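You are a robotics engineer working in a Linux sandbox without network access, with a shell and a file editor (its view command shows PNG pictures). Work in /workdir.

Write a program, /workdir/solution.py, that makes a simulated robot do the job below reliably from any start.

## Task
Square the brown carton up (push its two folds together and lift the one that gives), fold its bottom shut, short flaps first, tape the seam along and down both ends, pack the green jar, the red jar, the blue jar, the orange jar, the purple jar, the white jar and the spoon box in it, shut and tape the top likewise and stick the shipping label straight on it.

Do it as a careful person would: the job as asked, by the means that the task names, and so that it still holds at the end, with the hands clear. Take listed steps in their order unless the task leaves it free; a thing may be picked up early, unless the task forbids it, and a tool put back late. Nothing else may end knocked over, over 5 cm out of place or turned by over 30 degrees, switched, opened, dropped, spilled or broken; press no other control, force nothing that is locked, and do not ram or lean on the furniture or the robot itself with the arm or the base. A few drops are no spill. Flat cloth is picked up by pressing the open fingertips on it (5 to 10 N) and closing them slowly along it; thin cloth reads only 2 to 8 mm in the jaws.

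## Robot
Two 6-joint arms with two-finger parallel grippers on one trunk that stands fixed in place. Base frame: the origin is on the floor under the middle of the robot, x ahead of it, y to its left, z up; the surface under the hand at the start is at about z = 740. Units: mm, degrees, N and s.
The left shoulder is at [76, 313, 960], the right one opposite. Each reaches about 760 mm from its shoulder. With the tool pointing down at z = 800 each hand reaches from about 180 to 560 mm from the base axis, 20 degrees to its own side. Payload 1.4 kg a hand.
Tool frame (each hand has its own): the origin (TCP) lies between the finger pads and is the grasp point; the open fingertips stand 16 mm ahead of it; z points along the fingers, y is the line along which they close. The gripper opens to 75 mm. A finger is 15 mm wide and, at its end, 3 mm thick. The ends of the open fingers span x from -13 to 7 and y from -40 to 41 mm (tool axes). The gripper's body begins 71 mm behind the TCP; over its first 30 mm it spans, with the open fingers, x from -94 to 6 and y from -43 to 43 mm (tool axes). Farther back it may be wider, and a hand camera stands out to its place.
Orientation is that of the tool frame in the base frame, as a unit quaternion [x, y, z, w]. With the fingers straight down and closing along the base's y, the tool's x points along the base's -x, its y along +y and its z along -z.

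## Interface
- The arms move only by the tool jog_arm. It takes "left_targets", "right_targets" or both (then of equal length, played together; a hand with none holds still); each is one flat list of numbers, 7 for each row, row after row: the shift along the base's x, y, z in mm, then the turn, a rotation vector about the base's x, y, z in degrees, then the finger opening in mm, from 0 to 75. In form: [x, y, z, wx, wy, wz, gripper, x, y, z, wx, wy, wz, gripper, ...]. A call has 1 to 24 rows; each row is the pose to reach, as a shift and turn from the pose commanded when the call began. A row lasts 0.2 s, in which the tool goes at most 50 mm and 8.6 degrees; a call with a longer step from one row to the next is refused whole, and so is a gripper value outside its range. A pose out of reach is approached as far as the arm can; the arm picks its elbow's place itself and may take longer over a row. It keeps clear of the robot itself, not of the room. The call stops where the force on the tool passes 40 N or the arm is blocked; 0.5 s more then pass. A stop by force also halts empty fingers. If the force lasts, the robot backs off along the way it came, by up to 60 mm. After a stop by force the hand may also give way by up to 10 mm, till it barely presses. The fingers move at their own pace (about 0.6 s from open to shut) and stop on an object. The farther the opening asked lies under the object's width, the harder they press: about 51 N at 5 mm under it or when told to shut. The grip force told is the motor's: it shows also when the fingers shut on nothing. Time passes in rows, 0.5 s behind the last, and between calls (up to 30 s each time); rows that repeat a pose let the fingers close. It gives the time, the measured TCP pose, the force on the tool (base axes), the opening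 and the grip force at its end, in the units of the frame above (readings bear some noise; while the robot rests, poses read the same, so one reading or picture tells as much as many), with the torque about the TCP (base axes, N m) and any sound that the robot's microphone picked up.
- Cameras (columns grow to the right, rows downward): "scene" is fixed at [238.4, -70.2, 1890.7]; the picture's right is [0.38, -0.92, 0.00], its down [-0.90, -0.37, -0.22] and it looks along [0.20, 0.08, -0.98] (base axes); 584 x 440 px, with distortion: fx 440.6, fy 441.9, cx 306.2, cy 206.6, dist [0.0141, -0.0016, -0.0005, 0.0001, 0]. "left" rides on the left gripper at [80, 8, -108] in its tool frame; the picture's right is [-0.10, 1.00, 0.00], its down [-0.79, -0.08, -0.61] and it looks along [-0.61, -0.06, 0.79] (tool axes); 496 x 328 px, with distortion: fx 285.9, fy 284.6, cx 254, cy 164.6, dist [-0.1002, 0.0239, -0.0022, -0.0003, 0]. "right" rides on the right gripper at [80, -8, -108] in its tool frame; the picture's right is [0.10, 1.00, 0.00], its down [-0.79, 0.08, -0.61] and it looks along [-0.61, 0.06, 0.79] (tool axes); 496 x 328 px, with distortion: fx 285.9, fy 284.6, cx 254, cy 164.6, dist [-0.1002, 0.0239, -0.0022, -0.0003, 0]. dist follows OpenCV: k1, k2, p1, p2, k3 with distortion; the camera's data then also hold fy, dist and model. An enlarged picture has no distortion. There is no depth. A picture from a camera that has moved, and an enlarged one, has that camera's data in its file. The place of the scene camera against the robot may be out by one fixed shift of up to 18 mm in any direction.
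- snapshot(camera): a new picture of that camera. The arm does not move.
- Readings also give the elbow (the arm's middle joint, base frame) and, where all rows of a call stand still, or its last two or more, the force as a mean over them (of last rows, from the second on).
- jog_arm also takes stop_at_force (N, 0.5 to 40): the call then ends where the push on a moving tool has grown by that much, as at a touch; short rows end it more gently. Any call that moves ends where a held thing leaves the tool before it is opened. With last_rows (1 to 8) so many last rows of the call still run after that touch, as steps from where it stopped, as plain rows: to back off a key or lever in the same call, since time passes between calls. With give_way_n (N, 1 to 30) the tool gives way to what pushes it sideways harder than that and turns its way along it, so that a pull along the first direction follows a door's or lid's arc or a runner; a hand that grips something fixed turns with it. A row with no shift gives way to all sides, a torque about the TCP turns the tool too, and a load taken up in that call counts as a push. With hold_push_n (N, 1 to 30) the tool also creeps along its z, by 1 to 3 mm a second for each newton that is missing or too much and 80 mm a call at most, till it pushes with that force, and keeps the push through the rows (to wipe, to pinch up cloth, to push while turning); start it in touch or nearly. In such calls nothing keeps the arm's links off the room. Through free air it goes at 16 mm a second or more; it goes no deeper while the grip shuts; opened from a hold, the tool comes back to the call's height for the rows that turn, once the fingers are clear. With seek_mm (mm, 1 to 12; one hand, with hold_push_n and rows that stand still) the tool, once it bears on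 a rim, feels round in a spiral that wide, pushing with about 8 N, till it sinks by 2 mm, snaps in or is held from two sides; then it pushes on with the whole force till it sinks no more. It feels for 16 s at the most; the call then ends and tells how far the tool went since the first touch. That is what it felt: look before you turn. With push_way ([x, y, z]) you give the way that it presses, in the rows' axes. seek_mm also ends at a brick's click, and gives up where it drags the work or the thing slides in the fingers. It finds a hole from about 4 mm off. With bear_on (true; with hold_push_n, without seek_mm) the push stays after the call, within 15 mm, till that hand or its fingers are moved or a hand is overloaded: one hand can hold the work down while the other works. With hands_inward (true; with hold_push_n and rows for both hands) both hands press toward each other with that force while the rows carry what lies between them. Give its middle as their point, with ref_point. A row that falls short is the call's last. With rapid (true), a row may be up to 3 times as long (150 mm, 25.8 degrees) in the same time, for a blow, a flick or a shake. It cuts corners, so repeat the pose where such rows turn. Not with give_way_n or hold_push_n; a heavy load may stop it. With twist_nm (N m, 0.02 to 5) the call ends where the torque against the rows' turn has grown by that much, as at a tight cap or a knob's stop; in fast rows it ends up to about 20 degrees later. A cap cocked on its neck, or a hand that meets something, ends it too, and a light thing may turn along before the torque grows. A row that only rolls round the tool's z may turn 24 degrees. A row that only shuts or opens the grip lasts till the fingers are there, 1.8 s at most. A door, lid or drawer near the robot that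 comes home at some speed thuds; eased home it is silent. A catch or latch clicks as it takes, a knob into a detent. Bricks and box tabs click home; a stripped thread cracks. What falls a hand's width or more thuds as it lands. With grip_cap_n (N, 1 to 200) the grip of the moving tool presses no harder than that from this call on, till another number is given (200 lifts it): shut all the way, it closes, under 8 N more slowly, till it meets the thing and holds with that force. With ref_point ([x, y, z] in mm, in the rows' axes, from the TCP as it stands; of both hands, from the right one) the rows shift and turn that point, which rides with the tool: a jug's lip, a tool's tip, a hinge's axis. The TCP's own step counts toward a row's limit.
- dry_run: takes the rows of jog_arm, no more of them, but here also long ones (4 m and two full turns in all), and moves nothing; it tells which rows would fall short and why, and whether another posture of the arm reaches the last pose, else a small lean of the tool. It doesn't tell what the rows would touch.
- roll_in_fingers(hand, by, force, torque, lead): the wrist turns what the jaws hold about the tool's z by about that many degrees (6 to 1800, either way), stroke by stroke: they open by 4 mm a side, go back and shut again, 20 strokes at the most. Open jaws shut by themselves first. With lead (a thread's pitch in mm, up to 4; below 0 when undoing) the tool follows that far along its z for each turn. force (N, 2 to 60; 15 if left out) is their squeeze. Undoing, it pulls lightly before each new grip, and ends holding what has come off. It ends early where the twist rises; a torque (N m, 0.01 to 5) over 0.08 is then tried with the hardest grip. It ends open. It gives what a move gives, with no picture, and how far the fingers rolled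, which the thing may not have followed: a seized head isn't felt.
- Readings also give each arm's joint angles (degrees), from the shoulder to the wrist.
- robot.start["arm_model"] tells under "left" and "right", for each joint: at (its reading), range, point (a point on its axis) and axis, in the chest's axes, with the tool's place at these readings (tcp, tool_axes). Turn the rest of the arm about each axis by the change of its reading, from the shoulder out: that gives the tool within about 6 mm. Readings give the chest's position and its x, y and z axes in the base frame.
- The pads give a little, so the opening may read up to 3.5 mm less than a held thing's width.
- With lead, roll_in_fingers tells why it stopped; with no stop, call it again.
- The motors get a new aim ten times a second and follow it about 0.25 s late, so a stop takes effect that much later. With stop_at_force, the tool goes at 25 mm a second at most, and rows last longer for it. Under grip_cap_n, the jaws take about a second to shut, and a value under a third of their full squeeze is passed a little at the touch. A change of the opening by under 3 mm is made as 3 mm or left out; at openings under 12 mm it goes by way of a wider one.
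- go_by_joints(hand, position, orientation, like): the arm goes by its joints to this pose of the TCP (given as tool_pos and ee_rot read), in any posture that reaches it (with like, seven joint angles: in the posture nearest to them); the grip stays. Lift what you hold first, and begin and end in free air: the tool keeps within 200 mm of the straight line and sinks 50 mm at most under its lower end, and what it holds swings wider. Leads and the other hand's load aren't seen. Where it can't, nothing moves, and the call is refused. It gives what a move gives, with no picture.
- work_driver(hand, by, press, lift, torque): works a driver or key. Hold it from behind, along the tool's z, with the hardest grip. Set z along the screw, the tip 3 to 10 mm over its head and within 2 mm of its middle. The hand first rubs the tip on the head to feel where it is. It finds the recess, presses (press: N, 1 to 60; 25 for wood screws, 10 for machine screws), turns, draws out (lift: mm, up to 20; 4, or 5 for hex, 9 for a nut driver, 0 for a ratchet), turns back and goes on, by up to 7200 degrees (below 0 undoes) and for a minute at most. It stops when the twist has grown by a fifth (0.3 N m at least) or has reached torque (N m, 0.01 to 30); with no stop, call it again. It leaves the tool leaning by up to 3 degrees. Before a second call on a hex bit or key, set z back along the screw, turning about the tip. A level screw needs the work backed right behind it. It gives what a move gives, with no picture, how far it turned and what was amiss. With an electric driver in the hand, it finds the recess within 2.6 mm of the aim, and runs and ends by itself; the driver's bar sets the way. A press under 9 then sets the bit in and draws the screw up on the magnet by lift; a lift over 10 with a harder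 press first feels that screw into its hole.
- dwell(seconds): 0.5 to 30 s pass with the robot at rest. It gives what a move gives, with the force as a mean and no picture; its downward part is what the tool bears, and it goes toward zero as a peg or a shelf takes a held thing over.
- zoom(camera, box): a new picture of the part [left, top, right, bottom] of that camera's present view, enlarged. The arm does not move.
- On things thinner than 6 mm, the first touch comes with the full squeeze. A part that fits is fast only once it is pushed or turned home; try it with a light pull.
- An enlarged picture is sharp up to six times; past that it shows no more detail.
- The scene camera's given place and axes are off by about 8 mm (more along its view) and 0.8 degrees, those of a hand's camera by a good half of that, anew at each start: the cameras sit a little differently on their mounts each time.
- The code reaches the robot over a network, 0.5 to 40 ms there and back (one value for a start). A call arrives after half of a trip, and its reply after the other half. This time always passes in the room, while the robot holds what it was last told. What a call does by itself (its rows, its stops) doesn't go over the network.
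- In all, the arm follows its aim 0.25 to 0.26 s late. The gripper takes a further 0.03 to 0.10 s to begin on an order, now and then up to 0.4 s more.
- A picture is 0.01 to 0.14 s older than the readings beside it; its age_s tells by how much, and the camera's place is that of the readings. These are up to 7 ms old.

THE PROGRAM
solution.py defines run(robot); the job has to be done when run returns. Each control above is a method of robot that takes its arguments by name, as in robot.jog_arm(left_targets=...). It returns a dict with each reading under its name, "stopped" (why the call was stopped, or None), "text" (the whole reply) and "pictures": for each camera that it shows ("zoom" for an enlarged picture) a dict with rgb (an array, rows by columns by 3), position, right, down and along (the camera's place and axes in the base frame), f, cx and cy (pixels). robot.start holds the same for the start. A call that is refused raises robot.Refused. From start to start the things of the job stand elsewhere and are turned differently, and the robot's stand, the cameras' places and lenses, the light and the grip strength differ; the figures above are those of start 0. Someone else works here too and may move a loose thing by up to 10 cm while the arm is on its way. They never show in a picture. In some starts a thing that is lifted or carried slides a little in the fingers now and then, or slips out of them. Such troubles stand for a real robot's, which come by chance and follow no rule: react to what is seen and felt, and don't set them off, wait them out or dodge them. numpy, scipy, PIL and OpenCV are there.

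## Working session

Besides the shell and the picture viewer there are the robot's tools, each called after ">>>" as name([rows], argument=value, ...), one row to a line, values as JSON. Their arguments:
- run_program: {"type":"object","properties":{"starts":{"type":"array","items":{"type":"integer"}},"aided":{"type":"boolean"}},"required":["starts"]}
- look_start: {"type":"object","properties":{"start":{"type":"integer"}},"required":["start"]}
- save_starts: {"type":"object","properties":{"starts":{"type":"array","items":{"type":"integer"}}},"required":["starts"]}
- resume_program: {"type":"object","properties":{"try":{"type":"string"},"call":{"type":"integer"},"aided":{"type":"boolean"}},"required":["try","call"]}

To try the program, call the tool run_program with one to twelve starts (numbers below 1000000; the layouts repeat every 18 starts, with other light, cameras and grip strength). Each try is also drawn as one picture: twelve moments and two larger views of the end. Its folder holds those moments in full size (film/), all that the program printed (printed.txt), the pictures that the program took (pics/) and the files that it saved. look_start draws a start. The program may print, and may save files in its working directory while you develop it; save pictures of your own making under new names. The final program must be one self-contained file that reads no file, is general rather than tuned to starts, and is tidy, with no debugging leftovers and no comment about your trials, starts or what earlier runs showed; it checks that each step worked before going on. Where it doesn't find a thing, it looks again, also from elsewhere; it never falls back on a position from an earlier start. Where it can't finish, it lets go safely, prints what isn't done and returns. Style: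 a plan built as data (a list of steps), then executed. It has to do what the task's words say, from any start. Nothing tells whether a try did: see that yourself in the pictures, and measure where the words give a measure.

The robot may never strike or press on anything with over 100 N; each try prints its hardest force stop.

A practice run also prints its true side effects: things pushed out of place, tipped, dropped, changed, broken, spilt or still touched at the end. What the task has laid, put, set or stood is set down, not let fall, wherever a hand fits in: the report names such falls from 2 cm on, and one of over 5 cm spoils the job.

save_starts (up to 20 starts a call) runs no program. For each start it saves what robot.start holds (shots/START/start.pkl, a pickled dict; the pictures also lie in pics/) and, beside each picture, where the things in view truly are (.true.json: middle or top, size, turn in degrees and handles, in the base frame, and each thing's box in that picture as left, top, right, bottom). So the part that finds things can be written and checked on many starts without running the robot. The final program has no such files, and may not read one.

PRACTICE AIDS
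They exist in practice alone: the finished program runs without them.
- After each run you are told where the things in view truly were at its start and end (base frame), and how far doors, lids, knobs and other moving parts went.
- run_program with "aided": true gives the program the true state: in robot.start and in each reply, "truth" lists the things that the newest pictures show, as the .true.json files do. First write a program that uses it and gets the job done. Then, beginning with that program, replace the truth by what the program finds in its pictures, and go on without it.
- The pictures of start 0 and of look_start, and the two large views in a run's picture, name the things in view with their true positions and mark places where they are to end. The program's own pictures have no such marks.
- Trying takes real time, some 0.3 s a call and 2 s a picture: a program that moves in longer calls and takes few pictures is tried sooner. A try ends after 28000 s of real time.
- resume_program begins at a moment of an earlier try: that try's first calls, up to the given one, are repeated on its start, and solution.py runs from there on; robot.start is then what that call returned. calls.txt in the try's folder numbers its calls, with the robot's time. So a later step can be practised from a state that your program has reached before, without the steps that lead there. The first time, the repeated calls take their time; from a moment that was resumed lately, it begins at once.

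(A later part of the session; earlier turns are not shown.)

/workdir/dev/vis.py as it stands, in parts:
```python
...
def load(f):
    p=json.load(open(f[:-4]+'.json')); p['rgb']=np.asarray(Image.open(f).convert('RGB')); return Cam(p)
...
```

```bash
cd /workdir; cat src/d_carton.py src/m_fold.py src/n_tape.py
```

```text
# ---------------------------------------------------------------------------------------------
# The carton's shape
# ---------------------------------------------------------------------------------------------

LONG, SHORT, CARD, FLAP = 220, 150, 3.5, 75
LONG_WALL, SHORT_WALL = 91, 84
HALF_FLAT = LONG_WALL / 2 + FLAP
SPRING_BACK, OVERFOLD = 46, 134
SHORT_FLAPS, LONG_FLAPS = (0, 2), (1, 3)
UPRIGHT, SHUT = (0, 0, 0, 0), (90, 90, 90, 90)


def right_fold(angle):
    """The rising fold of a sleeve that lies on a long wall, whose middle is the origin."""
    return vec(0, -LONG / 2 - SHORT * cos(angle), CARD + SHORT * sin(angle))


def sleeve_solids(base, angle):
    """The four sides, flaps included, of a lying sleeve that is opened by this angle."""
    low, top = base @ shift(0, -LONG / 2, CARD), base @ shift(right_fold(angle))
    across = shift(0, LONG, 0)
    return [block(low, (-HALF_FLAT, 0, -CARD), (HALF_FLAT, LONG, 0)),
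            block(top, (-HALF_FLAT, 0, 0), (HALF_FLAT, LONG, CARD)),
            block(low @ rot(X, -angle), (-HALF_FLAT, -SHORT, -CARD), (HALF_FLAT, 0, 0)),
            block(low @ across @ rot(X, -angle), (-HALF_FLAT, -SHORT, 0), (HALF_FLAT, 0, CARD))]


def hinge(box, side):
    """The frame of an upper flap's crease: x along it, y inward, z along the unfolded flap.

    A box's frame lies in its middle, x along the seam, z up; side 0 is the one at +x.
    """
    out, up = (SHORT, LONG_WALL) if side in LONG_FLAPS else (LONG, SHORT_WALL)
    return box @ rot(Z, 90 * side) @ shift(out / 2, 0, up / 2) @ rot(Z, 90)


def flap_solid(box, side, angle):
    half = (LONG if side in LONG_FLAPS else SHORT) / 2 - CARD
    return block(hinge(box, side) @ rot(X, -np.asarray(angle)), (-half, -CARD, 0), (half, 0, FLAP))


def wall_solid(box, side):
    half, height = (LONG / 2, LONG_WALL) if side in LONG_FLAPS else (SHORT / 2, SHORT_WALL)
    return block(hinge(box, side), (-half, -CARD, -height), (half, 0, 0))


def box_solids(box, upper=UPRIGHT, lower=UPRIGHT):
    return ([flap_solid(box, side, upper[side]) for side in range(4)]
            + [wall_solid(box, side) for side in range(4)]
            + [flap_solid(box @ rot(X, 180), side, lower[side]) for side in range(4)])


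def box_outline(above, below):
    """Small balls along the edges of a box that reaches this far above and below its middle."""
    grid = choices(x=np.linspace(-1, 1, 7), y=np.linspace(-1, 1, 5), z=np.linspace(-1, 1, 7))
    points = np.hstack(grid)
    points = points[(np.abs(points) == 1).sum(-1) >= 2]
    x, y, z = points.T
    return vec(x * (LONG / 2 + CARD), y * (SHORT / 2 + CARD), (above - below + z * (above + below)) / 2, 0)


# ---------------------------------------------------------------------------------------------
# Squaring, turning and folding the carton
# ---------------------------------------------------------------------------------------------

# Stages of squaring: opening angle, squeezing force, slide to the right, lift of the left fold.
SQUEEZE = ((2, 0, 0, 0), (2, 19, 0, 0), (8, 19, 0, 0), (16, 17, 0, 0), (30, 13, 0, 0), (40, 9, 0, 4),
           (50, 7, 0, 14), (60, 5.5, 0, 26), (70, 4.5, 60, 28), (80, 4, 130, 28), (90, 3.5, 130, 16),
           (100, 3, 130, 5))
CAGE = 34
PRESS_SPOTS = (-100, -85, -70, -57, -33, -17, 0, 17, 33, 57, 70, 85, 100)


def inset(x):
    """How far the edge of the flat sleeve stands back at this place: the flaps are narrower."""
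    return CARD * (np.abs(x) > LONG_WALL / 2)


def cage_point(angle, lean):
    """Where the lower fingertip goes: on the fold at first, later with the corner between the jaws."""
    share = np.clip((angle - 30) / 40, 0, 1)
    rise = 0.7 + share * (CARD - CAGE * sin(lean) - 0.7)
    steep = np.maximum(angle, 70)
    return right_fold(angle) + vec(0, -share * (CARD + rise * cos(steep)) / sin(steep), rise)


def square_up(cell, base):
    """Opens the flat sleeve, carries it clear of the jars and over-folds it so that it stays square.

    `base` is the frame of its lower long wall, y toward the left fold. Returns its new frame.
    """
    left, right = cell.arms['left'], cell.arms['right']
    angle, force, slide, lift = np.array(SQUEEZE, float).T
    bases = base @ shift(0, -slide - LONG / 2, 0) @ rot(X, atan2(lift, LONG)) @ shift(0, LONG / 2, 0)
    rest = base @ shift(0, -slide[-1], 0)
    sleeve = sleeve_solids(bases, angle)
    early = np.clip((60 - angle) / 30, 0, 1)

    c = choices(x=PRESS_SPOTS, lean=(24, 30), late=(36, 48), out=(0, 14), spin=(0, 25, 50))
    lean = c.lean + (c.late - c.lean) * np.clip((angle - 55) / 35, 0, 1)
    attitude = rot(X, -lean) @ rot(Y, -c.out) @ rot(Z, c.spin) @ DOWN
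    corners = vec(np.array([-5, -5, 6, 6]), np.array([-3, 3, -3, 3]), TIP)
    tips = along(attitude[:, :1], corners)
    lead = np.exp(-tips[..., 1:2]) / np.exp(-tips[..., 1:2]).sum(1, keepdims=True)
    contact = (lead * corners).sum(1, keepdims=True)
    height = np.maximum(2.8, 0.7 + along(attitude[:, :1], contact)[..., 2] - tips[..., 2].min(1, keepdims=True))
    lefts = shift(at(bases, vec(c.x, LONG / 2 - inset(c.x) * early, height)) - place(base)) @ base
    lefts = lefts @ attitude @ shift(-contact)
    cost = np.abs(c.x + 10) / 150 + (height - 2.8) / 3
    n = best(option[:2] for option in cell.options('left', lefts, 0, cost, without=['carton'], touched=sleeve))
    left.contact, left_x = contact[n, 0], c.x[n, 0]
    left_way = lefts[n]

    c = choices(x=PRESS_SPOTS, lean=(16, 22), out=(0, 8, 16))
    right.contact = vec(-3, -CAGE / 2, TIP)
    attitude = rot(X, c.lean) @ rot(Y, -c.out) @ DOWN @ shift(-right.contact)
    rights = bases @ shift(cage_point(angle, c.lean) + vec(c.x, inset(c.x) * early, 0)) @ attitude
    over = np.array([100, 110, 120, 128, OVERFOLD])
    overs = rest @ shift(cage_point(over, c.lean) + vec(c.x, 0, 0)) @ attitude
    joint, free = cell.room('right', rights, CAGE, without=['carton'])
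    joint = np.minimum(joint, joint_room(right.joints_for(overs)).min(-1))
    cost = np.abs(c.x - left_x) / 150 + np.abs(c.x + 10) / 300 + c.out / 100
    n = best(zip(merit(joint, free) - cost.ravel(), itertools.count()))
    right_way, over_way = rights[n], overs[n]

    line = unit(at(left_way, left.contact) - at(right_way, right.contact)) * force[:, None]
    outward = along(base, Y)

    def stand(away, up=(0, 0)):
        return {'left': Aim(shift(away * outward + up[0] * Z) @ left_way[0], 0),
                'right': Aim(shift(-away * outward + up[1] * Z) @ right_way[0], CAGE)}

    def squeeze(*stages, up=(0, 0)):
        cell.move(speed=14, hold=1,
                  left=[Aim(shift(up[0] * Z) @ left_way[k], 0, -line[k]) for k in stages],
                  right=[Aim(shift(up[1] * Z) @ right_way[k], CAGE, line[k]) for k in stages])
        return norm(at(left.pose, left.contact) - at(right.pose, right.contact))

    for hand, aim in stand(6, (70, 70)).items():
        cell.travel(hand, aim.pose, aim.opening)
    for up in ((0, 0), (-0.5, -1.5), (0, 1.5), (1.5, 0), (1.5, 3), (0, -3)):
        cell.move(speed=18, hold=1, **stand(6, up))
        cell.move(hold=1, **stand(-1.5, up))
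        shut = squeeze(1, up=up); cell.st()
        if squeeze(2, 3, 4, up=up) < shut - 5 or 'FAKE' in globals():
            break
        squeeze(3, 2, 1, 0, up=up)
    else:
        raise Trouble('the sleeve did not open')
    squeeze(5, 6, 7); cell.st(); cell.ang()
    squeeze(8, 9); cell.st(); cell.ang()
    squeeze(10, 11); cell.st(); cell.ang()
    cell.move(hold=1, right=Aim(None, CAGE, line[-1] - 3 * Z))
    cell.move(left=[Aim(shift(along(base, step)) @ left_way[-1]) for step in ((0, 25, 30), (0, 100, 130))])
    cell.move(speed=14, right=[Aim(pose, CAGE, -Z) for pose in over_way[1:]])
    cell.press('right', -Z, 7)
    cell.call('dwell', seconds=4)
    cell.move(speed=14, right=[Aim(shift(0, 0, 3) @ pose) for pose in (*over_way[-2::-1], right_way[-2])]
              + [Aim(shift(along(base, (0, -25, 45))) @ right_way[-2])])
    left.contact = right.contact = TIP * Z
    cell.things['carton'] = sleeve_solids(rest, 90)
    return rest


HUG = 7


def carry_way(cell, start, goal):
    """The poses of a carried box, and of the frame in which the hands pinch it.

    A box that is tipped over is set on its edge and pivots the last part between the fingertips.
    """
    above, below = (LONG_WALL / 2 + max(CARD, FLAP * cos(flaps[1])) for flaps in (cell.upper, cell.lower))
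    outline = box_outline(above, below)
    tipping = wrap(atan2(*goal[2, 1:3]) - atan2(*start[2, 1:3]))
    pinch = shift(0, 0, (above - below) / 7 if abs(tipping) > 45 else 25 * start[2, 2])
    balance = atan2((goal @ pinch)[2, 3] - TABLE, (start @ pinch)[2, 3] - TABLE)
    pivots = tipping / 90 * (68 - balance) * np.linspace(1, 0, 4)
    landing = goal @ rot(X, -pivots)
    edge = outline[carried(landing[0], outline)[:, 2].argmin(), :3]
    landing = shift(at(goal, edge) - at(landing, edge)) @ landing
    flight = blend(start, landing[0], np.linspace(0, 1, 5))
    flight = shift(0, 0, TABLE + 18 - carried(flight, outline)[..., 2].min(-1)) @ flight
    boxes = np.array([start, *flight, *landing])
    return boxes, boxes @ pinch @ rot(X, np.r_[np.zeros(6), pivots - pivots[0]])


def hug_end(hand, way):
    """Which end wall of the box is this hand's: +1 or -1 along its x."""
    return 1 if (along(way[3], X) @ Y > 0) == (hand == 'left') else -1


def hug_options(cell, hand, boxes, pinches):
    """Ways for the edge of a hand's shut fingertips to press on its end wall all along a carry."""
    end = hug_end(hand, boxes)
    c = choices(spin=range(0, 360, 10), tilt=(-56, -46, -32, 32, 46, 56))
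    grasp = (shift(end * (LONG / 2 + CARD), 0, 0) @ rot(Y, -90 * end) @ rot(Z, c.spin) @ rot(X, c.tilt)
             @ shift(-1, -3 * np.sign(c.tilt), -TIP))
    off = shift(18 * end, 0, 0)
    poses = np.array([pinches[0] @ off, *pinches, pinches[-1] @ off]) @ grasp
    return cell.options(hand, poses, 0, without=['carton'],
                        touched=box_solids(np.array([boxes[0], *boxes, boxes[-1]]), cell.upper, cell.lower))


def plan_carry(cell, start, goal):
    """The merit of a carry, and the box's way with the best pair of grips."""
    boxes, pinches = carry_way(cell, start, goal)
    score, grips = cell.pair(*(hug_options(cell, hand, boxes, pinches) for hand in HANDS))
    return score, (boxes, grips)


def carry(cell, goal, squeeze=HUG):
    """Takes the box between the fingertips of both hands to another pose on the table."""
    way, grips = best([plan_carry(cell, cell.box, goal)])
    print([(grips[h].merit.round(2), grips[h].way[0][:3, 2], grips[h].way[-1][:3, 2]) for h in HANDS])
    for hand in HANDS:
        cell.travel(hand, grips[hand].way[0], 0)
    aims = {hand: [Aim(pose, 0, -squeeze * hug_end(hand, way) * along(box, X))
                   for pose, box in zip(grips[hand].way[1:], way)] for hand in HANDS}
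    cell.move(speed=12, **{hand: [Aim(aims[hand][0].pose), aims[hand][0]] for hand in HANDS})
    for part in (slice(1, 3), slice(3, 6), slice(6, None)):
        cell.move(speed=18, hold=1, **{hand: aims[hand][part] for hand in HANDS})
        cell.st('carried'); cell.snap('scene'); cell.ang()
    cell.move(speed=15, **{hand: [Aim(pose) for pose in grips[hand].way[-2:]] for hand in HANDS})
    cell.set_box(goal)


def flap_options(cell, hand, side, angles, flaps, offset=0, face=1, opening=0, radius=48):
    """Ways for a fingertip to push one flap through these angles; each way begins off the flap.

    It pushes on the outer face (`face` 1) or the inner one (-1). Open fingers straddle the wall.
    """
    angles = np.array([angles[0], *angles], float)
    c = choices(spin=range(0, 360, 180 if opening else 30), lean=range(-30, 46, 15), tilt=range(-45, 46, 15))
    overhang = (FLAP - radius) * np.tan(np.radians(np.clip(-face * angles - c.lean + 12, 0, 60)))
    off = 2 + overhang + 16 * (np.arange(len(angles)) == 0)
    points = at(rot(X, -angles), vec(offset, -CARD / 2 - face * (off + CARD / 2), radius))
    turns = rot(X, face * c.lean) @ rot(Y, c.tilt) @ rot(Z, c.spin) @ DOWN
    tip = vec(1, np.sign(cos(c.spin)) * (opening / 2 + 1.5) * bool(opening), TIP - 1)
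    others = box_solids(cell.box, flaps)[:8]
    others[side] = flap_solid(cell.box, side, angles)
    cost = np.hypot(c.lean, c.tilt).ravel() / 300 + overhang.max(-1) / 60
    return cell.options(hand, hinge(cell.box, side) @ shift(points) @ turns @ shift(-tip), opening, cost,
                        without=['carton'], touched=others)


def plan_flaps(cell, sides, angles, flaps, **how):
    """Ways for both hands to push two opposite flaps at once, in line with each other."""
    plans = []
    for offset in (0, -35, 35):
        score, ways = cell.pair(*(flap_options(cell, hand, sides[hand], angles, flaps,
                                               offset if sides[hand] < 2 else -offset, **how) for hand in HANDS))
        plans.append((score - abs(offset) / 150, ways))
    return best(plans)


def sides_by_hand(box, sides):
    """Which of two opposite flaps each hand takes."""
    left_first = place(hinge(box, sides[0]))[1] > place(hinge(box, sides[1]))[1]
    return dict(zip(HANDS, sides if left_first else sides[::-1]))


def flap_aims(cell, side, option, angles, force, face=1):
    """The aims that take a flap through these angles; it resists more the farther it is bent."""
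    angles = np.array(angles, float)
    pushes = face * force * np.clip(np.abs(angles - angles[0]) / 35, 0, 1)
    normals = along(hinge(cell.box, side) @ rot(X, -angles), Y)
    return [Aim(pose, None, push * normal) for pose, push, normal in zip(option.way[1:], pushes, normals)]


def push_flaps(cell, pair, angles, force, face=1, **how):
    """Both hands push two opposite flaps through these angles, and let them spring back."""
    sides = sides_by_hand(cell.box, pair)
    ways = plan_flaps(cell, sides, angles, cell.upper, face=face, **how)
    for hand in HANDS:
        cell.travel(hand, ways[hand].way[0], ways[hand].opening[0])
    cell.move(speed=12, hold=6, **{hand: flap_aims(cell, sides[hand], ways[hand], angles, force, face)
                                   for hand in HANDS})
    cell.st('pushed'); cell.ang()
    rest = 0.57 * angles[-1]
    back = [k + 1 for k, angle in enumerate(angles) if face * (angle - rest) > -15][::-1]
    cell.move(speed=14, **{hand: [*map(Aim, ways[hand].way[back]), Aim(shift(0, 0, 60) @ ways[hand].way[back[-1]])]
                           for hand in HANDS})
    cell.set_box(upper=[rest if side in pair else angle for side, angle in enumerate(cell.upper)])
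# ---------------------------------------------------------------------------------------------
# The tape gun. Its frame lies in the middle of the handle, x toward the roller, and z is up
# while it lies on the table.
# ---------------------------------------------------------------------------------------------

GUN_LEVEL, HANDLE_WIDTH = 29, 22
ROLLER, ROLLER_RADIUS = vec(235, -32, 0), 12.5
GUN_BALLS = np.array([(x, 0, 0, 17) for x in (-42, -15, 15, 45)]
                     + [(128.7 + 34 * cos(a), 28.3 + 34 * sin(a), z, 21) for a in range(0, 360, 45) for z in (-9, 9)]
                     + [(x, y, z, 10) for x, y in ((80, -15), (150, -22), (195, -25), (222, -15), (235, -32))
                        for z in (-19, 17)])
TAPE_DOWN = 52


def gun_solids(gun):
    return [block(gun, (-58, -11, -GUN_LEVEL), (75, 11, 18)), drum(gun @ shift(128.7, 28.3, -GUN_LEVEL), 54, 60),
            block(gun, (150, -45, -GUN_LEVEL), (248, 10, 26))]


def gun_grasp(turned, lean, reach=30):
    """The tool's pose on the handle; `turned` puts the hand's camera on the roller's side."""
    return shift(reach, 0, -19) @ rot(Y, -np.asarray(lean)) @ rot(Z, 180 * turned) @ DOWN @ shift(0, 0, -TIP)


def gun_load(grasp):
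    return Load(4.6, at(inv(grasp), (120, 12, 0)), carried(inv(grasp), GUN_BALLS))


def tape_way(seam):
    """Gun poses for a strip up one end, along the seam and down the other end, and the way it presses.

    `seam` lies on the middle of the shut flaps, x in the direction of travel.
    """
    end, r = LONG / 2 + CARD, ROLLER_RADIUS
    stations = [(-end - 25, -TAPE_DOWN, 180, 92), (-end, -TAPE_DOWN, 180, 92), (-end, -7, 180, 90),
                (-end, -7, 150, 88), (7 - end, 0, 120, 85), (7 - end, 0, 90, 82), (-40, 0, 90, 72),
                (30, 0, 90, 60), (end - 7, 0, 90, 46), (end - 7, 0, 60, 44), (end, -7, 30, 42),
                (end, -7, 0, 40), (end, -TAPE_DOWN, 0, 40), (end + 8, -TAPE_DOWN, 0, 66),
                (end + 35, -TAPE_DOWN + 10, 0, 66)]
    s, up, facing, raised = np.array(stations, float).T
    normal = vec(cos(facing), 0, sin(facing))
    guns = shift(vec(s, 0, up) + r * normal) @ rot(Y, 180 - raised) @ rot(X, -90) @ shift(-ROLLER)
    return seam @ guns, -along(seam, normal)


def gun_lifts(grasps):
    """Ways down onto the handle for these tool poses."""
    return shift(0, 0, vec(70, 35, 0)) @ grasps


def plan_gun_turn(cell, gun, lean):
    """Where to lay the gun so that the hand can take it the other way round."""
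    c = choices(turn=range(30, 100, 10), x=range(-90, 91, 30), y=range(-120, 61, 30))
    spots = gun @ shift(c.x, c.y, 0) @ rot(Z, c.turn)
    room = gap(carried(spots[:, 0], GUN_BALLS), cell.solids('table', 'gun'))
    backward = np.maximum(0, 70 - at(inv(gun) @ spots[:, 0], (128.7, 28.3, 0))[:, 0])
    cost = 2 - np.clip(room / 20, 0, 2) + backward / 20 + (np.hypot(c.x, c.y) / 800 + c.turn / 400).ravel()
    ways = np.concatenate([gun_lifts(spots @ gun_grasp(turned, turned * lean)) for turned in (0, 1)], 1)
    return spots[cell.choose('right', ways, 50, np.where(room > 8, cost, np.inf), without=['gun']).number, 0]


def take_gun(cell, gun, grasp):
    arm = cell.arms['right']
    above, _, down = gun_lifts(gun @ grasp)
    cell.travel('right', above, 50)
    cell.move(speed=15, hold=1, right=Aim(down))
    expect(abs(cell.grip('right', 0) - HANDLE_WIDTH) < 5, 'the hand missed the tape gun')
    del cell.things['gun']
    arm.load = gun_load(grasp)
    cell.move(speed=12, right=[Aim(down), Aim(above)])


def lay_gun(cell, gun, grasp):
    arm = cell.arms['right']
    above, _, down = gun_lifts(gun @ grasp)
    cell.travel('right', above)
    cell.move(speed=10, right=[Aim(shift(0, 0, 8) @ down), Aim(down)])
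    arm.load = NO_LOAD
    cell.move(hold=1, right=Aim(down))
    cell.grip('right', 50)
    cell.move(speed=20, right=Aim(above))
    cell.things['gun'] = gun_solids(gun)


def press_options(cell, seam, spots, opening, others):
    """Ways for the left fingertips to come down on the flaps, clear of the balls `others`."""
    c = choices(spot=range(len(spots)), spin=range(0, 360, 180 if opening else 45), lean=range(-60, 61, 15),
                tilt=(0,) if opening else range(-60, 61, 20))
    x, y = np.array(spots, float)[c.spot.astype(int)].transpose(2, 0, 1)
    poses = (seam @ shift(x, y, vec(75, 40, 20, 0)) @ rot(X, c.tilt) @ rot(Y, c.lean) @ rot(Z, c.spin)
             @ DOWN @ shift(-1, 0, -TIP))
    nearest = spatial.cKDTree(others[..., :3].reshape(-1, 3))
    balls = arm_balls('left', poses[:, ::3], opening)
    apart, which = nearest.query(balls[..., :3], 4)
    apart = (apart - others[..., 3].ravel()[which] - balls[..., 3:]).min((1, 2, 3))
    cost = np.hypot(c.lean, c.tilt).ravel() / 200 + np.where(apart > 10, np.maximum(0, 1 - apart / 40), np.inf)
    return cell.options('left', poses, opening, cost, without=['carton'],
                        touched=[block(seam, (-113, -78, -90), (113, 78, 0))])
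```

```bash
cd /workdir; cat src/o_pack.py src/p_label.py dev/aid.py dev/x10.py dev/x11.py dev/t24.py dev/b.sh dev/fake.py
```

```text
# ---------------------------------------------------------------------------------------------
# Packing. An item's frame lies in the middle of its foot.
# ---------------------------------------------------------------------------------------------

SPOON_BOX = 'spoon box'
ITEMS = ('green jar', 'red jar', 'blue jar', 'orange jar', 'purple jar', 'white jar', SPOON_BOX)
JAR_RADIUS, JAR_HEIGHT, SPOON_SIZE = 24, 56, vec(115, 34, 32)
FLOOR = -SHORT_WALL / 2
# Where each item is lowered into the box and where it is slid to, x toward the left hand.
PATTERN = (((60, 10), (85, 27)), ((45, -20), (85, -27)), ((10, 15), (37.5, 27)), ((-3, -20), (37.5, -27)),
           ((-36, 15), (-10.5, 27)), ((-50, -20), (-10.5, -27)), ((-80, 0), (-67, 0)))


def item_solids(name, pose):
    if name == SPOON_BOX:
        return [block(pose, SPOON_SIZE * vec(-0.5, -0.5, 0), SPOON_SIZE * vec(0.5, 0.5, 1))]
    return [drum(pose, JAR_RADIUS, JAR_HEIGHT)]


def item_balls(name):
    if name == SPOON_BOX:
        return vec(np.linspace(-42, 42, 5), 0, 17, 17)
    return vec(0, 0, vec(24, 36), 24)


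def item_width(name):
    return SPOON_SIZE[1] if name == SPOON_BOX else 2 * JAR_RADIUS


Hold = namedtuple('Hold', 'lean offset depth')


def item_grasp(name, hold, tilt=0):
    """The tool's pose on an item: leaning, off its middle, the pads this deep under its top."""
    height = SPOON_SIZE[2] if name == SPOON_BOX else JAR_HEIGHT
    return (shift(-hold.offset, 0, height - hold.depth) @ rot(X, tilt) @ rot(Y, -hold.lean) @ DOWN
            @ shift(0, 0, 8 - TIP))


def packing_holds(name):
    if name == SPOON_BOX:
        return [Hold(lean, offset, 6) for lean in (-8, 0, 10, 20) for offset in (20, 32, 44)]
    return [Hold(lean, 0, 10) for lean in (-16, -8, 0, 8, 16, 24)]


def moving_holds(name):
    if name == SPOON_BOX:
        return [Hold(lean, offset, 13) for lean in (0, 15, -15, 30, 45) for offset in (0, -35, 35)]
    return [Hold(lean, 0, 18 - lean / 6) for lean in (0, 15, -15, 30, 42, 52, 58, 63)]


def item_spins(name):
    return range(0, 360, 180 if name == SPOON_BOX else 15)


def table_options(cell, hand, name, pose, hold, taking=True):
    """Ways down to an item's place on the table, and back up. The jaws straighten a skew spoon box."""
    slack = (0, -12, 12, -25, 25) if name == SPOON_BOX and taking else (0,)
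    c = choices(spin=item_spins(name), opening=(75, item_width(name) + 14), slant=(0, 0.6), skew=slack,
                tilt=slack if hold.depth > 10 else (0,))
    away = unit((place(pose) - place(cell.box)) * (X + Y))
    lifts = shift(vec(85, 45, 15, 0)[:, None] * (Z + c.slant[..., None] * away))
    offset = shift(-hold.offset, 0, 0)
    poses = lifts @ pose @ rot(Z, c.spin) @ offset @ rot(Z, c.skew) @ inv(offset) @ item_grasp(name, hold, c.tilt)
    own = gap(carried(lifts[:, :2] @ pose, item_balls(name)), cell.solids('table', name)).min(-1)
    cost = (75 - c.opening) / 60 * (1 + np.abs(c.skew)) + (np.abs(c.skew) + np.abs(c.tilt)) / 40 + c.slant / 4
    return cell.options(hand, poses, c.opening, np.where(own > 0, cost.ravel(), np.inf), without=[name])


def pack_options(cell, hand, name, hold):
    """Ways to lower an item into the box and slide it to its place, nudging its neighbours along."""
    c = choices(spin=item_spins(name), tilt=(0, -8, 8) if name == SPOON_BOX else (0,), back=(0, -8, 12))
    floor = cell.box @ rot(Z, 90 * sides_by_hand(cell.box, SHORT_FLAPS)['left']) @ shift(0, 0, FLOOR)
    start, end = PATTERN[ITEMS.index(name)]
    entry = -60 * SIDE[hand]
    stops = np.array([(entry, 0, 175), (start[0], start[1] / 2, 100), (*start, 42), (*end, 5),
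                      (*end, 3 * (name == SPOON_BOX)), (*end, 30), (end[0], 0, 90), (entry, 0, 150)])
    stops = stops - c.back[..., None] * np.isin(range(8), (1, 2))[:, None] * X
    grasp = item_grasp(name, hold, c.tilt)
    poses = floor @ shift(stops) @ rot(Z, 90 + c.spin) @ grasp
    packed = ITEMS[:ITEMS.index(name)]
    inside = [solid for other in packed for solid in cell.things[other]]
    around = cell.solids('table', name, *packed)
    fingers, own = carried(poses, finger_balls(item_width(name))), carried(poses @ inv(grasp), item_balls(name))
    free = np.min([gap(carried(poses, HAND_BODY), around + inside).min(-1), gap(fingers, around).min(-1) + 5,
                   gap(fingers[:, 2], inside) + 3, gap(own[:, 2], around + inside)], 0)
    nudge = np.maximum(0, -gap(fingers[:, 4], inside))
    merits = merit(joint_room(cell.arms[hand].joints_for(poses)).min(-1), 2 * free) - nudge / 20
    merits = merits - np.ravel(np.abs(c.tilt) + np.abs(c.back)) / 100
    return [Option(merits[n], n, poses[n], 0) for n in np.argsort(-merits)[:1] if np.isfinite(merits[n])]


def take_item(cell, hand, name, hold, option):
    arm = cell.arms[hand]
    cell.travel(hand, option.way[0], option.opening[0])
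    cell.move(speed=15, hold=1, **{hand: map(Aim, option.way[1:])})
    width = cell.grip(hand, 0); cell.st('gripped', [hand])
    expect(abs(width - item_width(name)) < 6, f'the hand missed the {name}')
    del cell.things[name]
    arm.load = Load(1.2, 0 * Z, carried(inv(item_grasp(name, hold)), item_balls(name)))
    cell.move(speed=15, **{hand: map(Aim, option.way[-2::-1])})


def leave_item(cell, hand, name, hold, way_in, opening, way_out):
    arm = cell.arms[hand]
    cell.travel(hand, way_in[0])
    cell.move(speed=18, hold=1, **{hand: map(Aim, way_in[1:-2])}); cell.st('down', [hand])
    cell.move(speed=8, hold=1, **{hand: map(Aim, way_in[-2:])}); cell.st('slid', [hand])
    arm.load = NO_LOAD
    cell.grip(hand, opening)
    cell.move(speed=15, **{hand: map(Aim, way_out)})
    cell.set_item(name, way_in[-1] @ inv(item_grasp(name, hold)))


def move_item(cell, name, suits):
    """Sets an item down on a bare place of the table whose pose `suits` gives a good merit."""
    takes = [(options[0].merit - abs(hold.lean) / 150, hand, hold, options[0])
             for hand in HANDS for hold in moving_holds(name)
             if (options := table_options(cell, hand, name, cell.items[name], hold))]
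    takes = sorted(takes, key=lambda take: -take[0])[:3]
    c = choices(x=range(200, 600, 30), y=range(-260, 480, 30), yaw=range(0, 180, 45 if name == SPOON_BOX else 180))
    spots = on_table(c.x, c.y, c.yaw)[:, 0]
    room = gap(carried(spots, item_balls(name)), cell.solids('table', name))
    costs = np.abs(norm(place(spots) - BASE['left']) - 440) / 100 + norm(place(spots) - place(cell.items[name])) / 300
    costs = np.where((room > 20) & cell.bare(place(spots)), costs - np.minimum(room, 70) / 30, np.inf)
    plans = []
    for spot in spots[np.argsort(costs)[:np.isfinite(costs).sum()]]:
        worth = suits(spot)
        plans += [(worth + score + puts[0].merit, (hand, hold, take, puts[0])) for score, hand, hold, take in takes
                  if np.isfinite(worth) and (puts := table_options(cell, hand, name, spot, hold, taking=False))]
        if len(plans) > 10:
            break
    hand, hold, take, put = best(plans)
    print('move', name, hand, hold, take.merit.round(2), put.merit.round(2), I(place(put.way[-1])))
    take_item(cell, hand, name, hold, take)
    leave_item(cell, hand, name, hold, put.way, put.opening[0], put.way[-2::-1])
    cell.go_home(hand)


def pack(cell, name):
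    puts = [(hand, hold, options[0]) for hand in HANDS for hold in packing_holds(name)
            if (options := pack_options(cell, hand, name, hold))]
    puts = sorted(puts, key=lambda put: -put[2].merit)[:6]

    def plan_from(pose):
        return max([(put.merit + takes[0].merit, (hand, hold, takes[0], put)) for hand, hold, put in puts
                    if (takes := table_options(cell, hand, name, pose, hold))],
                   key=lambda plan: plan[0], default=(-np.inf, None))

    print(name, [(hand[0], *hold[:2], round(float(put.merit), 1)) for hand, hold, put in puts], plan_from(cell.items[name])[0])
    if puts and plan_from(cell.items[name])[0] < puts[0][2].merit + 1:
        move_item(cell, name, lambda pose: plan_from(pose)[0])
        find_items(cell)
    hand, hold, take, put = best([plan_from(cell.items[name])])
    print(hand, hold, take.merit.round(2), put.merit.round(2))
    take_item(cell, hand, name, hold, take)
    leave_item(cell, hand, name, hold, put.way[:5], item_width(name) + 5, put.way[5:])
    cell.go_home(hand)
# ---------------------------------------------------------------------------------------------
# The label. Its frame lies in its middle, x along it from the free end toward the feeder.
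# ---------------------------------------------------------------------------------------------

LABEL_LONG, LABEL_WIDE, LABEL_LEVEL = 114, 76, 75


def feeder_solids(label):
    return [block(label, (-33, -60, -LABEL_LEVEL), (85, 60, -1))]


def label_pinches():
    """Tool poses that pinch the label's free end, in a frame on the line where that end bends."""
    c = choices(y=(-20, 0, 20), swing=range(-60, 61, 15), dip=(10, 20, 30, 40), roll=(-90, 90))
    return c, rot(Y, c.dip) @ shift(-16, c.y, 0) @ rot(Z, c.swing) @ rot(Y, -90) @ rot(Z, c.roll) @ DOWN @ shift(0, 0, -TIP)
# ---- development aids (never in the final program)
import pickle, time
np.set_printoptions(precision=1, suppress=True, linewidth=170)
CALS={6:{'right':[.48,.1,-.27,1.55,2.06,.45,-4.39,1.97,-.01,.41,-.09,-.02,9.05,1.85,1.63],'left':[.46,.09,-.71,1.65,.39,-3.35,-1.82,1.39,4.37,.1,-.48,.06,9.32,.52,-.32]},
 5:{'right':[-.49,-.29,-.56,-2.99,-2.15,-1.87,3.92,.8,1.47,-.17,.15,-.07,-12.02,-3.02,1.92],'left':[-.04,-.45,.41,.22,.48,-.58,-4.94,1.58,-1.25,.38,-.11,-.02,4.32,-2.34,1.18]}}
def I(v): return '['+' '.join(f'{x:.0f}' for x in np.ravel(v))+']'
class Dev(Cell):
    def __init__(s,robot,cal=None):
        Cell.__init__(s,robot); s.log=[]; s.n=0; s.truth={}; s.x={}; s.see(robot.start)
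        if 'scene' in robot.start.get('pictures',{}): s.scene={k:v for k,v in robot.start['pictures']['scene'].items() if k!='rgb'}
        if cal:
            for h,a in s.arms.items():
                c=np.array(CALS[cal][h]); a.joint_error,a.camera_error,a.base_error=c[:6],c[6:12],c[12:]; a.accept()
    def see(s,r):
        s.t=r.get('t',getattr(s,'t',0)); s.fresh={t['name'] for t in r.get('truth',[])}
        for t in r.get('truth',[]): s.truth[t['name']]=t
    def call(s,control,**kw):
        r=Cell.call(s,control,**kw); s.n+=1; s.see(r)
        extra=[l for l in r['text'].split('\n') if l and not any(l.startswith(k) for k in('stops so','t:','left_','right_','chest','left joints','right joints'))]
        if extra and control=='jog_arm' and not('stop_at_force' in kw and len(extra)==1): print(f'[{s.n}]',[e[:150] for e in extra])
        s.log.append(dict({k:v for k,v in r.items() if k not in('pictures','text','arm_model')},n=s.n,control=control,cams={c:{k:v for k,v in p.items() if k!='rgb'} for c,p in r.get('pictures',{}).items()},
            arms={h:dict(pose=a.pose,reading=a.reading,cam=a.camera_error) for h,a in s.arms.items()}))
        return r
    def mark(s,name):
        """state for resume_program"""
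        st={k:v for k,v in s.__dict__.items() if k not in('robot','log')}
        open(f'state_{name}.pkl','wb').write(pickle.dumps(plain(st))); print(f'[mark {name}: call {s.n} t={s.t:.0f}]')
    def save(s): pickle.dump(s.log,open('log.pkl','wb'))
    def snap(s,c): return s.call('snapshot',camera=c)['pictures'][c]
    def zoom_at(s,p,size):
        c=s.scene; d=np.asarray(p,float)-c['position']; z=d@c['along']; u=c['cx']+c['f']*(d@c['right'])/z; v=c['cy']+c['f']*(d@c['down'])/z
        w=min(size*c['f']/z/2,219); u=np.clip(u,w*1.32,584-w*1.32); v=np.clip(v,w,440-w)
        return s.call('zoom',camera='scene',box=[int(b) for b in(max(0,u-w*1.32),v-w,min(584,u+w*1.32),v+w)])
    def st(s,tag='',hs=HANDS):
        o=f'[{s.n}] {tag}'
        for h in hs:
            a=s.arms[h]; p=at(a.pose,a.contact); o+=f' |{h[0].upper()} p{I(p)} e{I(p-at(a.aim,a.contact))} F{a.push()} w{a.width:.0f}'
        print(o)
    def ang(s,tag=''):
        print('   ',tag,' '.join(f"{''.join(w[0] for w in n.split()[2:])}={t['now']:.0f}{'' if n in s.fresh else '?'}" for n,t in sorted(s.truth.items(),key=lambda x:x[0][::-1]) if 'now' in t and 'carton' in n and n not in('brown carton back wall',) and abs(t['now'])>1.5),
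              *[f"{I(t['centre'])} y{t['yaw']:.0f} t{t['tilt']}" for n,t in s.truth.items() if n=='brown carton'])
def plain(o):
    if isinstance(o,tuple) and hasattr(o,'_fields'): return {'@t':type(o).__name__,'v':[plain(x) for x in o]}
    if isinstance(o,dict): return {k:plain(v) for k,v in o.items()}
    if isinstance(o,(list,tuple)): return type(o)(plain(x) for x in o)
    if type(o).__name__ in globals() and hasattr(o,'__dict__'): return {'@o':type(o).__name__,'v':plain(o.__dict__)}
    return o
def unplain(o):
    if isinstance(o,dict):
        if '@t' in o: return globals()[o['@t']](*[unplain(x) for x in o['v']])
        if '@o' in o: x=object.__new__(globals()[o['@o']]); x.__dict__.update(unplain(o['v'])); return x
        return {k:unplain(v) for k,v in o.items()}
    if isinstance(o,(list,tuple)): return type(o)(unplain(x) for x in o)
    return o
def resume(robot,run,name):
    import glob
    d=object.__new__(Dev); d.__dict__.update(unplain(pickle.load(open(glob.glob(f'/workdir/runs/{run}*/state_{name}.pkl')[0],'rb')))); d.robot=robot; d.log=[]
    return d
def truth_things(d):
    for n,t in d.truth.items():
        T=on_table(*t['centre'][:2],t.get('yaw',0)) if 'centre' in t else None
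        if n.endswith('jar'): d.things[n]=[drum(T,24,56)]
        if n=='spoon box': d.things[n]=[block(T,(-58,-17,0),(58,17,32))]
def true_box(d,bottom_up):
    """pose of the upright carton (z up) from the truth"""
    t=d.truth['brown carton']
    c=np.array(t['centre'],float); near=d.guess
    yaw=heading(near)+wrap(t['yaw']-heading(near),180); y=along(rot(Z,yaw),Y); s=np.sign((place(near)-c)@y)
    T=shift(c+s*76.75*y)@rot(Z,yaw); T[2,3]=TABLE+(HALF_FLAT if bottom_up else 49); return T
def true_gun(d):
    g=d.truth['red tape gun']; return on_table(*g['handles'][0][:2],g['yaw'])@shift(0,0,GUN_LEVEL)
def gun_now(d,tag=''):
    g=d.truth['red tape gun']; a=d.arms['right']; G=a.pose@inv(d.grasp)
    print(tag,'gun',I(g['centre']),I(g['handles'][0]),g['yaw'],g['tilt'],'' if 'red tape gun' in d.fresh else 'STALE','model',I(at(G,(92.7,17.8,0))),I(place(G)))
def tape_rep(d,seam,tag,pic=230):
    R=d.arms['right']; r=d.call('dwell',seconds=.6); p=at(inv(seam)@R.pose,R.contact); Gn=inv(seam)@R.pose@inv(d.grasp)
    print(tag,'roller',I(p),'e',I(atan2(-Gn[2,0],-Gn[0,0])),'axis',I(100*Gn[:3,2]),'F',along(inv(seam),R.push()),'felt',along(inv(seam),-np.array(r['right_mean force'])-4.6*Z),'w',r['right_width'],end='')
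    if pic: d.zoom_at(at(R.pose,R.contact),pic)
    d.ang()
def cam_mount(h):
    s=-SIDE[h]; T=shift(80,8*s,-108); r=unit(vec(-.1*s,1,0)); a=unit(vec(-.61,-.06*s,.79)); T[:3,:3]=np.c_[r,np.cross(a,r),a]; return T
def peek(d,h,p,dirn,dist):
    c=choices(roll=range(0,360,20),a=(-20,0,20),b=(-15,0,15)); z=unit(dirn); x=unit(np.cross(z,Z)); T=shift(p); T[:3,:3]=np.c_[x,np.cross(z,x),z]
    P=T@rot(Y,c.a)@rot(X,c.b)@shift(0,0,-dist)@rot(Z,c.roll)@rot(X,-14)@inv(cam_mount(h))
    d.travel(h,d.choose(h,P,75,np.hypot(c.a,c.b)/100).way[0],75); d.call('dwell',seconds=.5); return d.snap(h)
def find_box(d):
    if 'FAKE' in globals(): return
    d.snap('scene'); t=d.truth['brown carton']; c=np.array(t['centre'],float); near=d.box
    if 'brown carton' not in d.fresh: print('box STALE'); return
    R=rot(Z,wrap(t['yaw']-heading(near),180))@near; y=along(R,Y); s=np.sign((place(near)-c)@y)
    R[:2,3]=(c+s*76.75*y)[:2]; print('   box off',I(place(R)-place(near)),round(wrap(heading(R)-heading(near)),1),t['tilt']); d.set_box(R)
def find_items(d,show=False):
    d.snap('scene'); d.items=getattr(d,'items',{})
    for n in ITEMS:
        t=d.truth[n]
        if n in d.items and (n not in d.fresh or 'FAKE' in globals()): continue
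        d.items[n]=shift(*t['centre'][:2],t['foot_top_z'][0])@rot(Z,t['yaw']); d.things[n]=item_solids(n,d.items[n])
        p=at(inv(d.box),t['centre'])
        if show and abs(p[0])<110 and abs(p[1])<75: print('  ',n,I(p),t['tilt'],t['foot_top_z'],end='')
    if show: print()
def run(robot):
    d=resume(robot,'040','flipped')
    try:
        d.things['basket']=[block(on_table(438,475),(-140,-105,0),(140,105,65))]
        carry(d,on_table(360,-5,90)@shift(0,0,49)); find_box(d)
        push_flaps(d,SHORT_FLAPS,(0,-15,-30,-50,-75,-95),4,face=-1,radius=55); d.go_home(*HANDS); find_box(d)
        d.travel('right',shift(-60,-100,-60)@d.arms['right'].aim)
        for k,n in enumerate(ITEMS):
            t0=time.time(); pack(d,n); find_box(d); find_items(d,True); d.mark(f'p{k}'); print(round(time.time()-t0))
        d.zoom_at(place(d.box),300)
    finally: d.save()
def run(robot):
    d=Dev(robot); rng=np.random.default_rng(1); out=[]
    while len(out)<260:
        h=HANDS[len(out)%2]; a=d.arms[h]
        R=rot(Z,rng.uniform(0,360))@rot(Y,rng.uniform(0,50))@rot(Z,rng.uniform(0,360))@DOWN
        p=vec(rng.uniform(60,260),-SIDE[h]*rng.uniform(-60,480),rng.uniform(760,900)); u=-X if rng.random()<.6 else -Z
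        P=shift(p+np.arange(-150,80,2.)[:,None]*u)@R; g=gap(arm_balls(h,P,75),TRUNK); k=np.argmax(g<0)
        if k<26 or k>len(P)-14: continue
        P=P[k-26:k+14:2]
        if joint_room(inverse(h,P)).min()<3: continue
        P=np.concatenate([[shift(60,0,60)@P[0]],P])
        if joint_room(inverse(h,P[0]))<3 or abs(inverse(h,P[0])-a.joints).max()>150: continue
        q=np.linspace(a.joints,inverse(h,P[0]),4)[1:-1]; P=np.concatenate([forward(h,q),P])
        rows=[float(x) for T in P for x in(*place(T-a.command),*turn_between(a.command,T),75)]
        try: t=robot.dry_run(**{h+'_targets':rows})['text']
        except robot.Refused as e: t='refused '+str(e)
        out.append((h,P,t))
    pickle.dump(out,open('probe.pkl','wb')); print(sum('refused' in o[2] for o in out),out[0][2][:300])
import sys,pickle,time; sys.path.insert(0,'/workdir')
from solution import *
O=pickle.load(open('runs/044_start6/probe.pkl','rb')); rows=[]
names=['upper']*3+['fore']*5+['wrist']*2+['plate']*20+['cyl']*3+['knob']+['bar']*4+['cam']+['finger']*200
for h,P,t in O:
    m=re.search(r"\(row (\d+): the arm would meet the robot's body",t)
    if not m: rows.append(None); print('none' if 'short' not in t else t[20:110],I(place(P[-1])),I(gap(arm_balls(h,P[-1],75),TRUNK))); continue
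    k=int(m[1])-1
    if k<4: continue
    B=arm_balls(h,P[k-1],75); dd=distance(TRUNK[0],B[:,:3])-B[:,3]; j=dd.argmin(); u=unit(place(P[5]-P[4]))
    rows.append((names[j],'x' if u[0]<-.5 else 'z',dd[j],*B[j,:3],h,P[k-1]))
rows=[r for r in rows if r]; pickle.dump(rows,open('/tmp/rows.pkl','wb'))
for key in sorted({r[:2] for r in rows}):
    q=[r for r in rows if r[:2]==key]; v=np.array([r[2] for r in q]); print(key,len(q),I(np.percentile(v,[0,25,50,75,100])))
for r in sorted(rows,key=lambda r:-r[2])[:8]: print(r[:2],I(r[2:6]),r[6])
#!/bin/bash
# b.sh experiment.py -> solution.py from src modules + aids + experiment
cd /workdir; cat src/[a-y]*.py dev/aid.py "$@" > solution.py; python3 -m py_compile solution.py
"""runs solution.py against a kinematic stand-in (no physics) to catch errors"""
import sys,pickle,numpy as np,os
sys.path.insert(0,'/workdir'); os.chdir('/tmp')
import solution as S
class Fake:
    class Refused(Exception): pass
    def __init__(s,start):
        s.start=pickle.load(open(f'/workdir/shots/{start}/start.pkl','rb'))
        sys.path.insert(0,'/workdir/dev'); import lay
        s.start['truth']=list(lay.truth(start).values()); s.r=dict(s.start); s.T={h:S.Arm(h,s.start).reading for h in S.HANDS}; s.rows=0
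    def jog_arm(s,**kw):
        n=0
        for h in S.HANDS:
            if h+'_targets' in kw:
                rows=np.reshape(kw[h+'_targets'],(-1,7)); n=len(rows); r=rows[-1]; T=S.twist([0,0,0,*r[3:6]])@s.T[h]; T[:3,3]=s.T[h][:3,3]+r[:3]; s.T[h]=T; q=S.inverse(h,T)
                s.r.update({h+'_tool_pos':list(T[:3,3]),h+'_ee_rot':list(S.Rotation.from_matrix(T[:3,:3]).as_quat()),h+'_width':r[6],h+'_joint angles':[*q[:2],0,*q[2:]]})
        s.r.update(t=s.r['t']+.5+.2*n,stopped=None,text='',pictures={}); return dict(s.r)
    def snapshot(s,camera): return dict(s.r,pictures=s.start['pictures'])
    def zoom(s,camera,box): return dict(s.r,pictures={'zoom':s.start['pictures'][camera]})
    def dwell(s,seconds): return dict(s.r,**{h+'_mean force':[0,0,0] for h in S.HANDS})
S.FAKE=True; S.expect=lambda *a:None
_res=S.resume
def resume(robot,run,name):
    d=_res(robot,run,name); robot.start['truth']=robot.r['truth']=list(d.truth.values()); robot.T={h:a.command for h,a in d.arms.items()}
    robot.jog_arm(**{h+'_targets':[0,0,0,0,0,0,a.opening] for h,a in d.arms.items()}); return d
S.resume=resume
S.run(Fake(int(sys.argv[1]) if len(sys.argv)>1 else 6))
```

```bash
cd /workdir; python3 dev/t24.py 2>&1 | tail -70; python3 - <<'E'
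import pickle
O=pickle.load(open('runs/044_start6/probe.pkl','rb'))
import collections,re
c=collections.Counter(re.sub(r'[-\d.]+','#',o[2])[:300] for o in O)
for k,v in c.most_common(12): print(v,k)
E
```

```text
none [213 -20 786] [-18]
 short: row 3, 4, 5, 6, 7, 8, 9, 10, 11, 12, 13, 14, 15, 16, 17, 18, 19, 20, 21, 22, 23 (r [163 16 878] [-19]
none [190 -207 882] [-5]
none [180 -475 873] [-6]
none [174 363 879] [-20]
none [182 -414 789] [-25]
none [178 34 893] [-17]
none [255 164 887] [-15]
none [264 -105 825] [-24]
 short: row 2, 3, 4, 5, 6, 7, 8, 9, 10, 11, 12, 13, 14, 15, 16, 17, 18, 19, 20, 21, 22, 23 [206 54 776] [-25]
 short: row 3, 4, 5, 6, 7, 8, 9, 10, 11, 12, 13, 14, 15, 16, 17, 18, 19, 20, 21, 22, 23 (r [151 194 852] [-26]
none [167 477 854] [-21]
 short: row 3, 4, 5, 6, 7, 8, 9, 10, 11, 12, 13, 14, 15, 16, 17, 18, 19, 20, 21, 22, 23 (r [167 65 836] [-25]
 short: row 4, 5, 6, 7, 8, 9, 10, 11, 12, 13, 14, 15, 16, 17, 18, 19, 20, 21, 22, 23 (row  [205 86 785] [-25]
none [231 -293 768] [-25]
none [143 -131 907] [-26]
none [207 -121 894] [-25]
none [164 319 877] [-24]
none [170 477 832] [-8]
none [248 332 798] [-25]
none [199 480 791] [-15]
 short: row 3, 4, 5, 6, 7, 8, 9, 10, 11, 12, 13, 14, 15, 16, 17, 18, 19, 20, 21, 22, 23 (r [177 64 853] [-22]
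none [157 22 903] [-24]
none [157 -19 883] [-25]
l short: row 3, 4, 5, 6, 7, 8, 9, 10, 11, 12, 13, 14, 15, 16, 17, 18, 19, 20, 21, 22, 23 ( [210 52 778] [-25]
none [226 -72 837] [-15]
none [217 220 866] [-14]
none [249 -177 888] [-25]
 short: row 3, 4, 5, 6, 7, 8, 9, 10, 11, 12, 13, 14, 15, 16, 17, 18, 19, 20, 21, 22, 23 (r [266 46 823] [-19]
none [235 -20 780] [-7]
none [207 260 757] [-3]
none [166 184 889] [-20]
none [239 433 763] [-25]
none [240 -449 776] [-3]
none [244 -48 840] [-6]
 short: row 3, 4, 5, 6, 7, 8, 9, 10, 11, 12, 13, 14, 15, 16, 17, 18, 19, 20, 21, 22, 23 (r [207 183 822] [-25]
 short: row 2, 3, 4, 5, 6, 7, 8, 9, 10, 11, 12, 13, 14, 15, 16, 17, 18, 19, 20, 21, 22, 23 [170 -19 832] [-25]
none [137 466 921] [-25]
none [258 -210 835] [-12]
none [256 415 793] [-25]
none [150 -49 893] [-23]
 short: row 3, 4, 5, 6, 7, 8, 9, 10, 11, 12, 13, 14, 15, 16, 17, 18, 19, 20, 21, 22, 23 (r [172 130 832] [-26]
none [268 300 884] [-23]
none [151 -416 882] [-25]
none [182 465 898] [-14]
none [222 428 913] [-24]
 short: row 2, 3, 4, 5, 6, 7, 8, 9, 10, 11, 12, 13, 14, 15, 16, 17, 18, 19, 20, 21, 22, 23 [213 -44 817] [-8]
 short: row 3, 4, 5, 6, 7, 8, 9, 10, 11, 12, 13, 14, 15, 16, 17, 18, 19, 20, 21, 22, 23 (r [173 75 779] [-24]
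none [239 -222 837] [-19]
 short: row 3, 4, 5, 6, 7, 8, 9, 10, 11, 12, 13, 14, 15, 16, 17, 18, 19, 20, 21, 22, 23 (r [193 93 782] [-24]
none [114 -460 912] [-26]
 short: row 3, 4, 5, 6, 7, 8, 9, 10, 11, 12, 13, 14, 15, 16, 17, 18, 19, 20, 21, 22, 23 (r [228 21 825] [-1]
none [258 431 782] [-6]
l short: row 3, 4, 17, 18, 19, 20, 21, 22, 23 (row 3: the arm would meet the other arm; sh [266 9 850] [-28]
none [156 -285 876] [-26]
 short: row 2, 3, 4, 5, 6, 7, 8, 9, 10, 11, 12, 13, 14, 15, 16, 17, 18, 19, 20, 21, 22, 23 [261 66 806] [-25]
('cam', 'x') 29 [-18 -2 4 10 21]
('cam', 'z') 3 [-17 -13 -10 -6 -2]
('cyl', 'x') 2 [-7 -1 5 11 17]
('finger', 'x') 101 [-22 -0 12 19 51]
('finger', 'z') 6 [3 8 20 26 43]
('plate', 'x') 6 [-1 8 10 19 24]
('finger', 'x') [51 198 283 845] left
('finger', 'x') [48 205 342 901] left
('finger', 'z') [43 117 252 956] left
('finger', 'x') [30 185 381 917] left
('finger', 'z') [26 144 -382 940] right
('finger', 'z') [25 163 238 933] left
('finger', 'x') [24 181 323 849] left
('finger', 'x') [24 181 -83 839] right
70 every row is in reach
21 right hand would fall short: row #, #, #, #, #, #, #, #, #, #, # (row #: the arm would meet the robot's body; short by # mm and # degrees; no clear posture reaches the last pose from here)
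12 left hand would fall short: row #, #, #, #, #, #, #, #, #, #, # (row #: the arm would meet the robot's body; short by # mm and # degrees; no clear posture reaches the last pose from here)
11 left hand would fall short: row #, #, #, #, #, #, #, #, #, #, #, #, #, #, #, #, #, #, #, #, #, # (row #: the arm would meet the other arm; short by # mm and # degrees; no clear posture reaches the last pose from here)
10 left hand would fall short: row #, #, #, #, #, #, #, #, #, #, #, #, #, #, #, #, #, #, #, #, # (row #: the arm would meet the other arm; short by # mm and # degrees; no clear posture reaches the last pose from here)
7 right hand would fall short: row #, #, #, #, #, #, #, #, # (row #: the arm would meet the robot's body; short by # mm and # degrees; no clear posture reaches the last pose from here)
6 right hand would fall short: row #, #, #, #, #, #, #, #, #, #, #, # (row #: the arm would meet the robot's body; short by # mm and # degrees; no clear posture reaches the last pose from here)
6 left hand would fall short: row #, #, #, #, #, #, #, # (row #: the arm would meet the robot's body; short by # mm and # degrees; no clear posture reaches the last pose from here)
6 left hand would fall short: row #, #, #, #, #, #, #, #, #, #, #, # (row #: the arm would meet the robot's body; short by # mm and # degrees; no clear posture reaches the last pose from here)
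5 left hand would fall short: row #, #, #, #, #, #, # (row #: the arm would meet the robot's body; short by # mm and # degrees; no clear posture reaches the last pose from here; it does with the tool turned by [#, #, #] degrees about the base axes)
5 right hand would fall short: row #, #, #, #, #, #, #, #, #, # (row #: the arm would meet the robot's body; short by # mm and # degrees; no clear posture reaches the last pose from here)
4 left hand would fall short: row #, #, #, #, #, #, #, #, # (row #: the arm would meet the robot's body; short by # mm and # degrees; no clear posture reaches the last pose from here)
```

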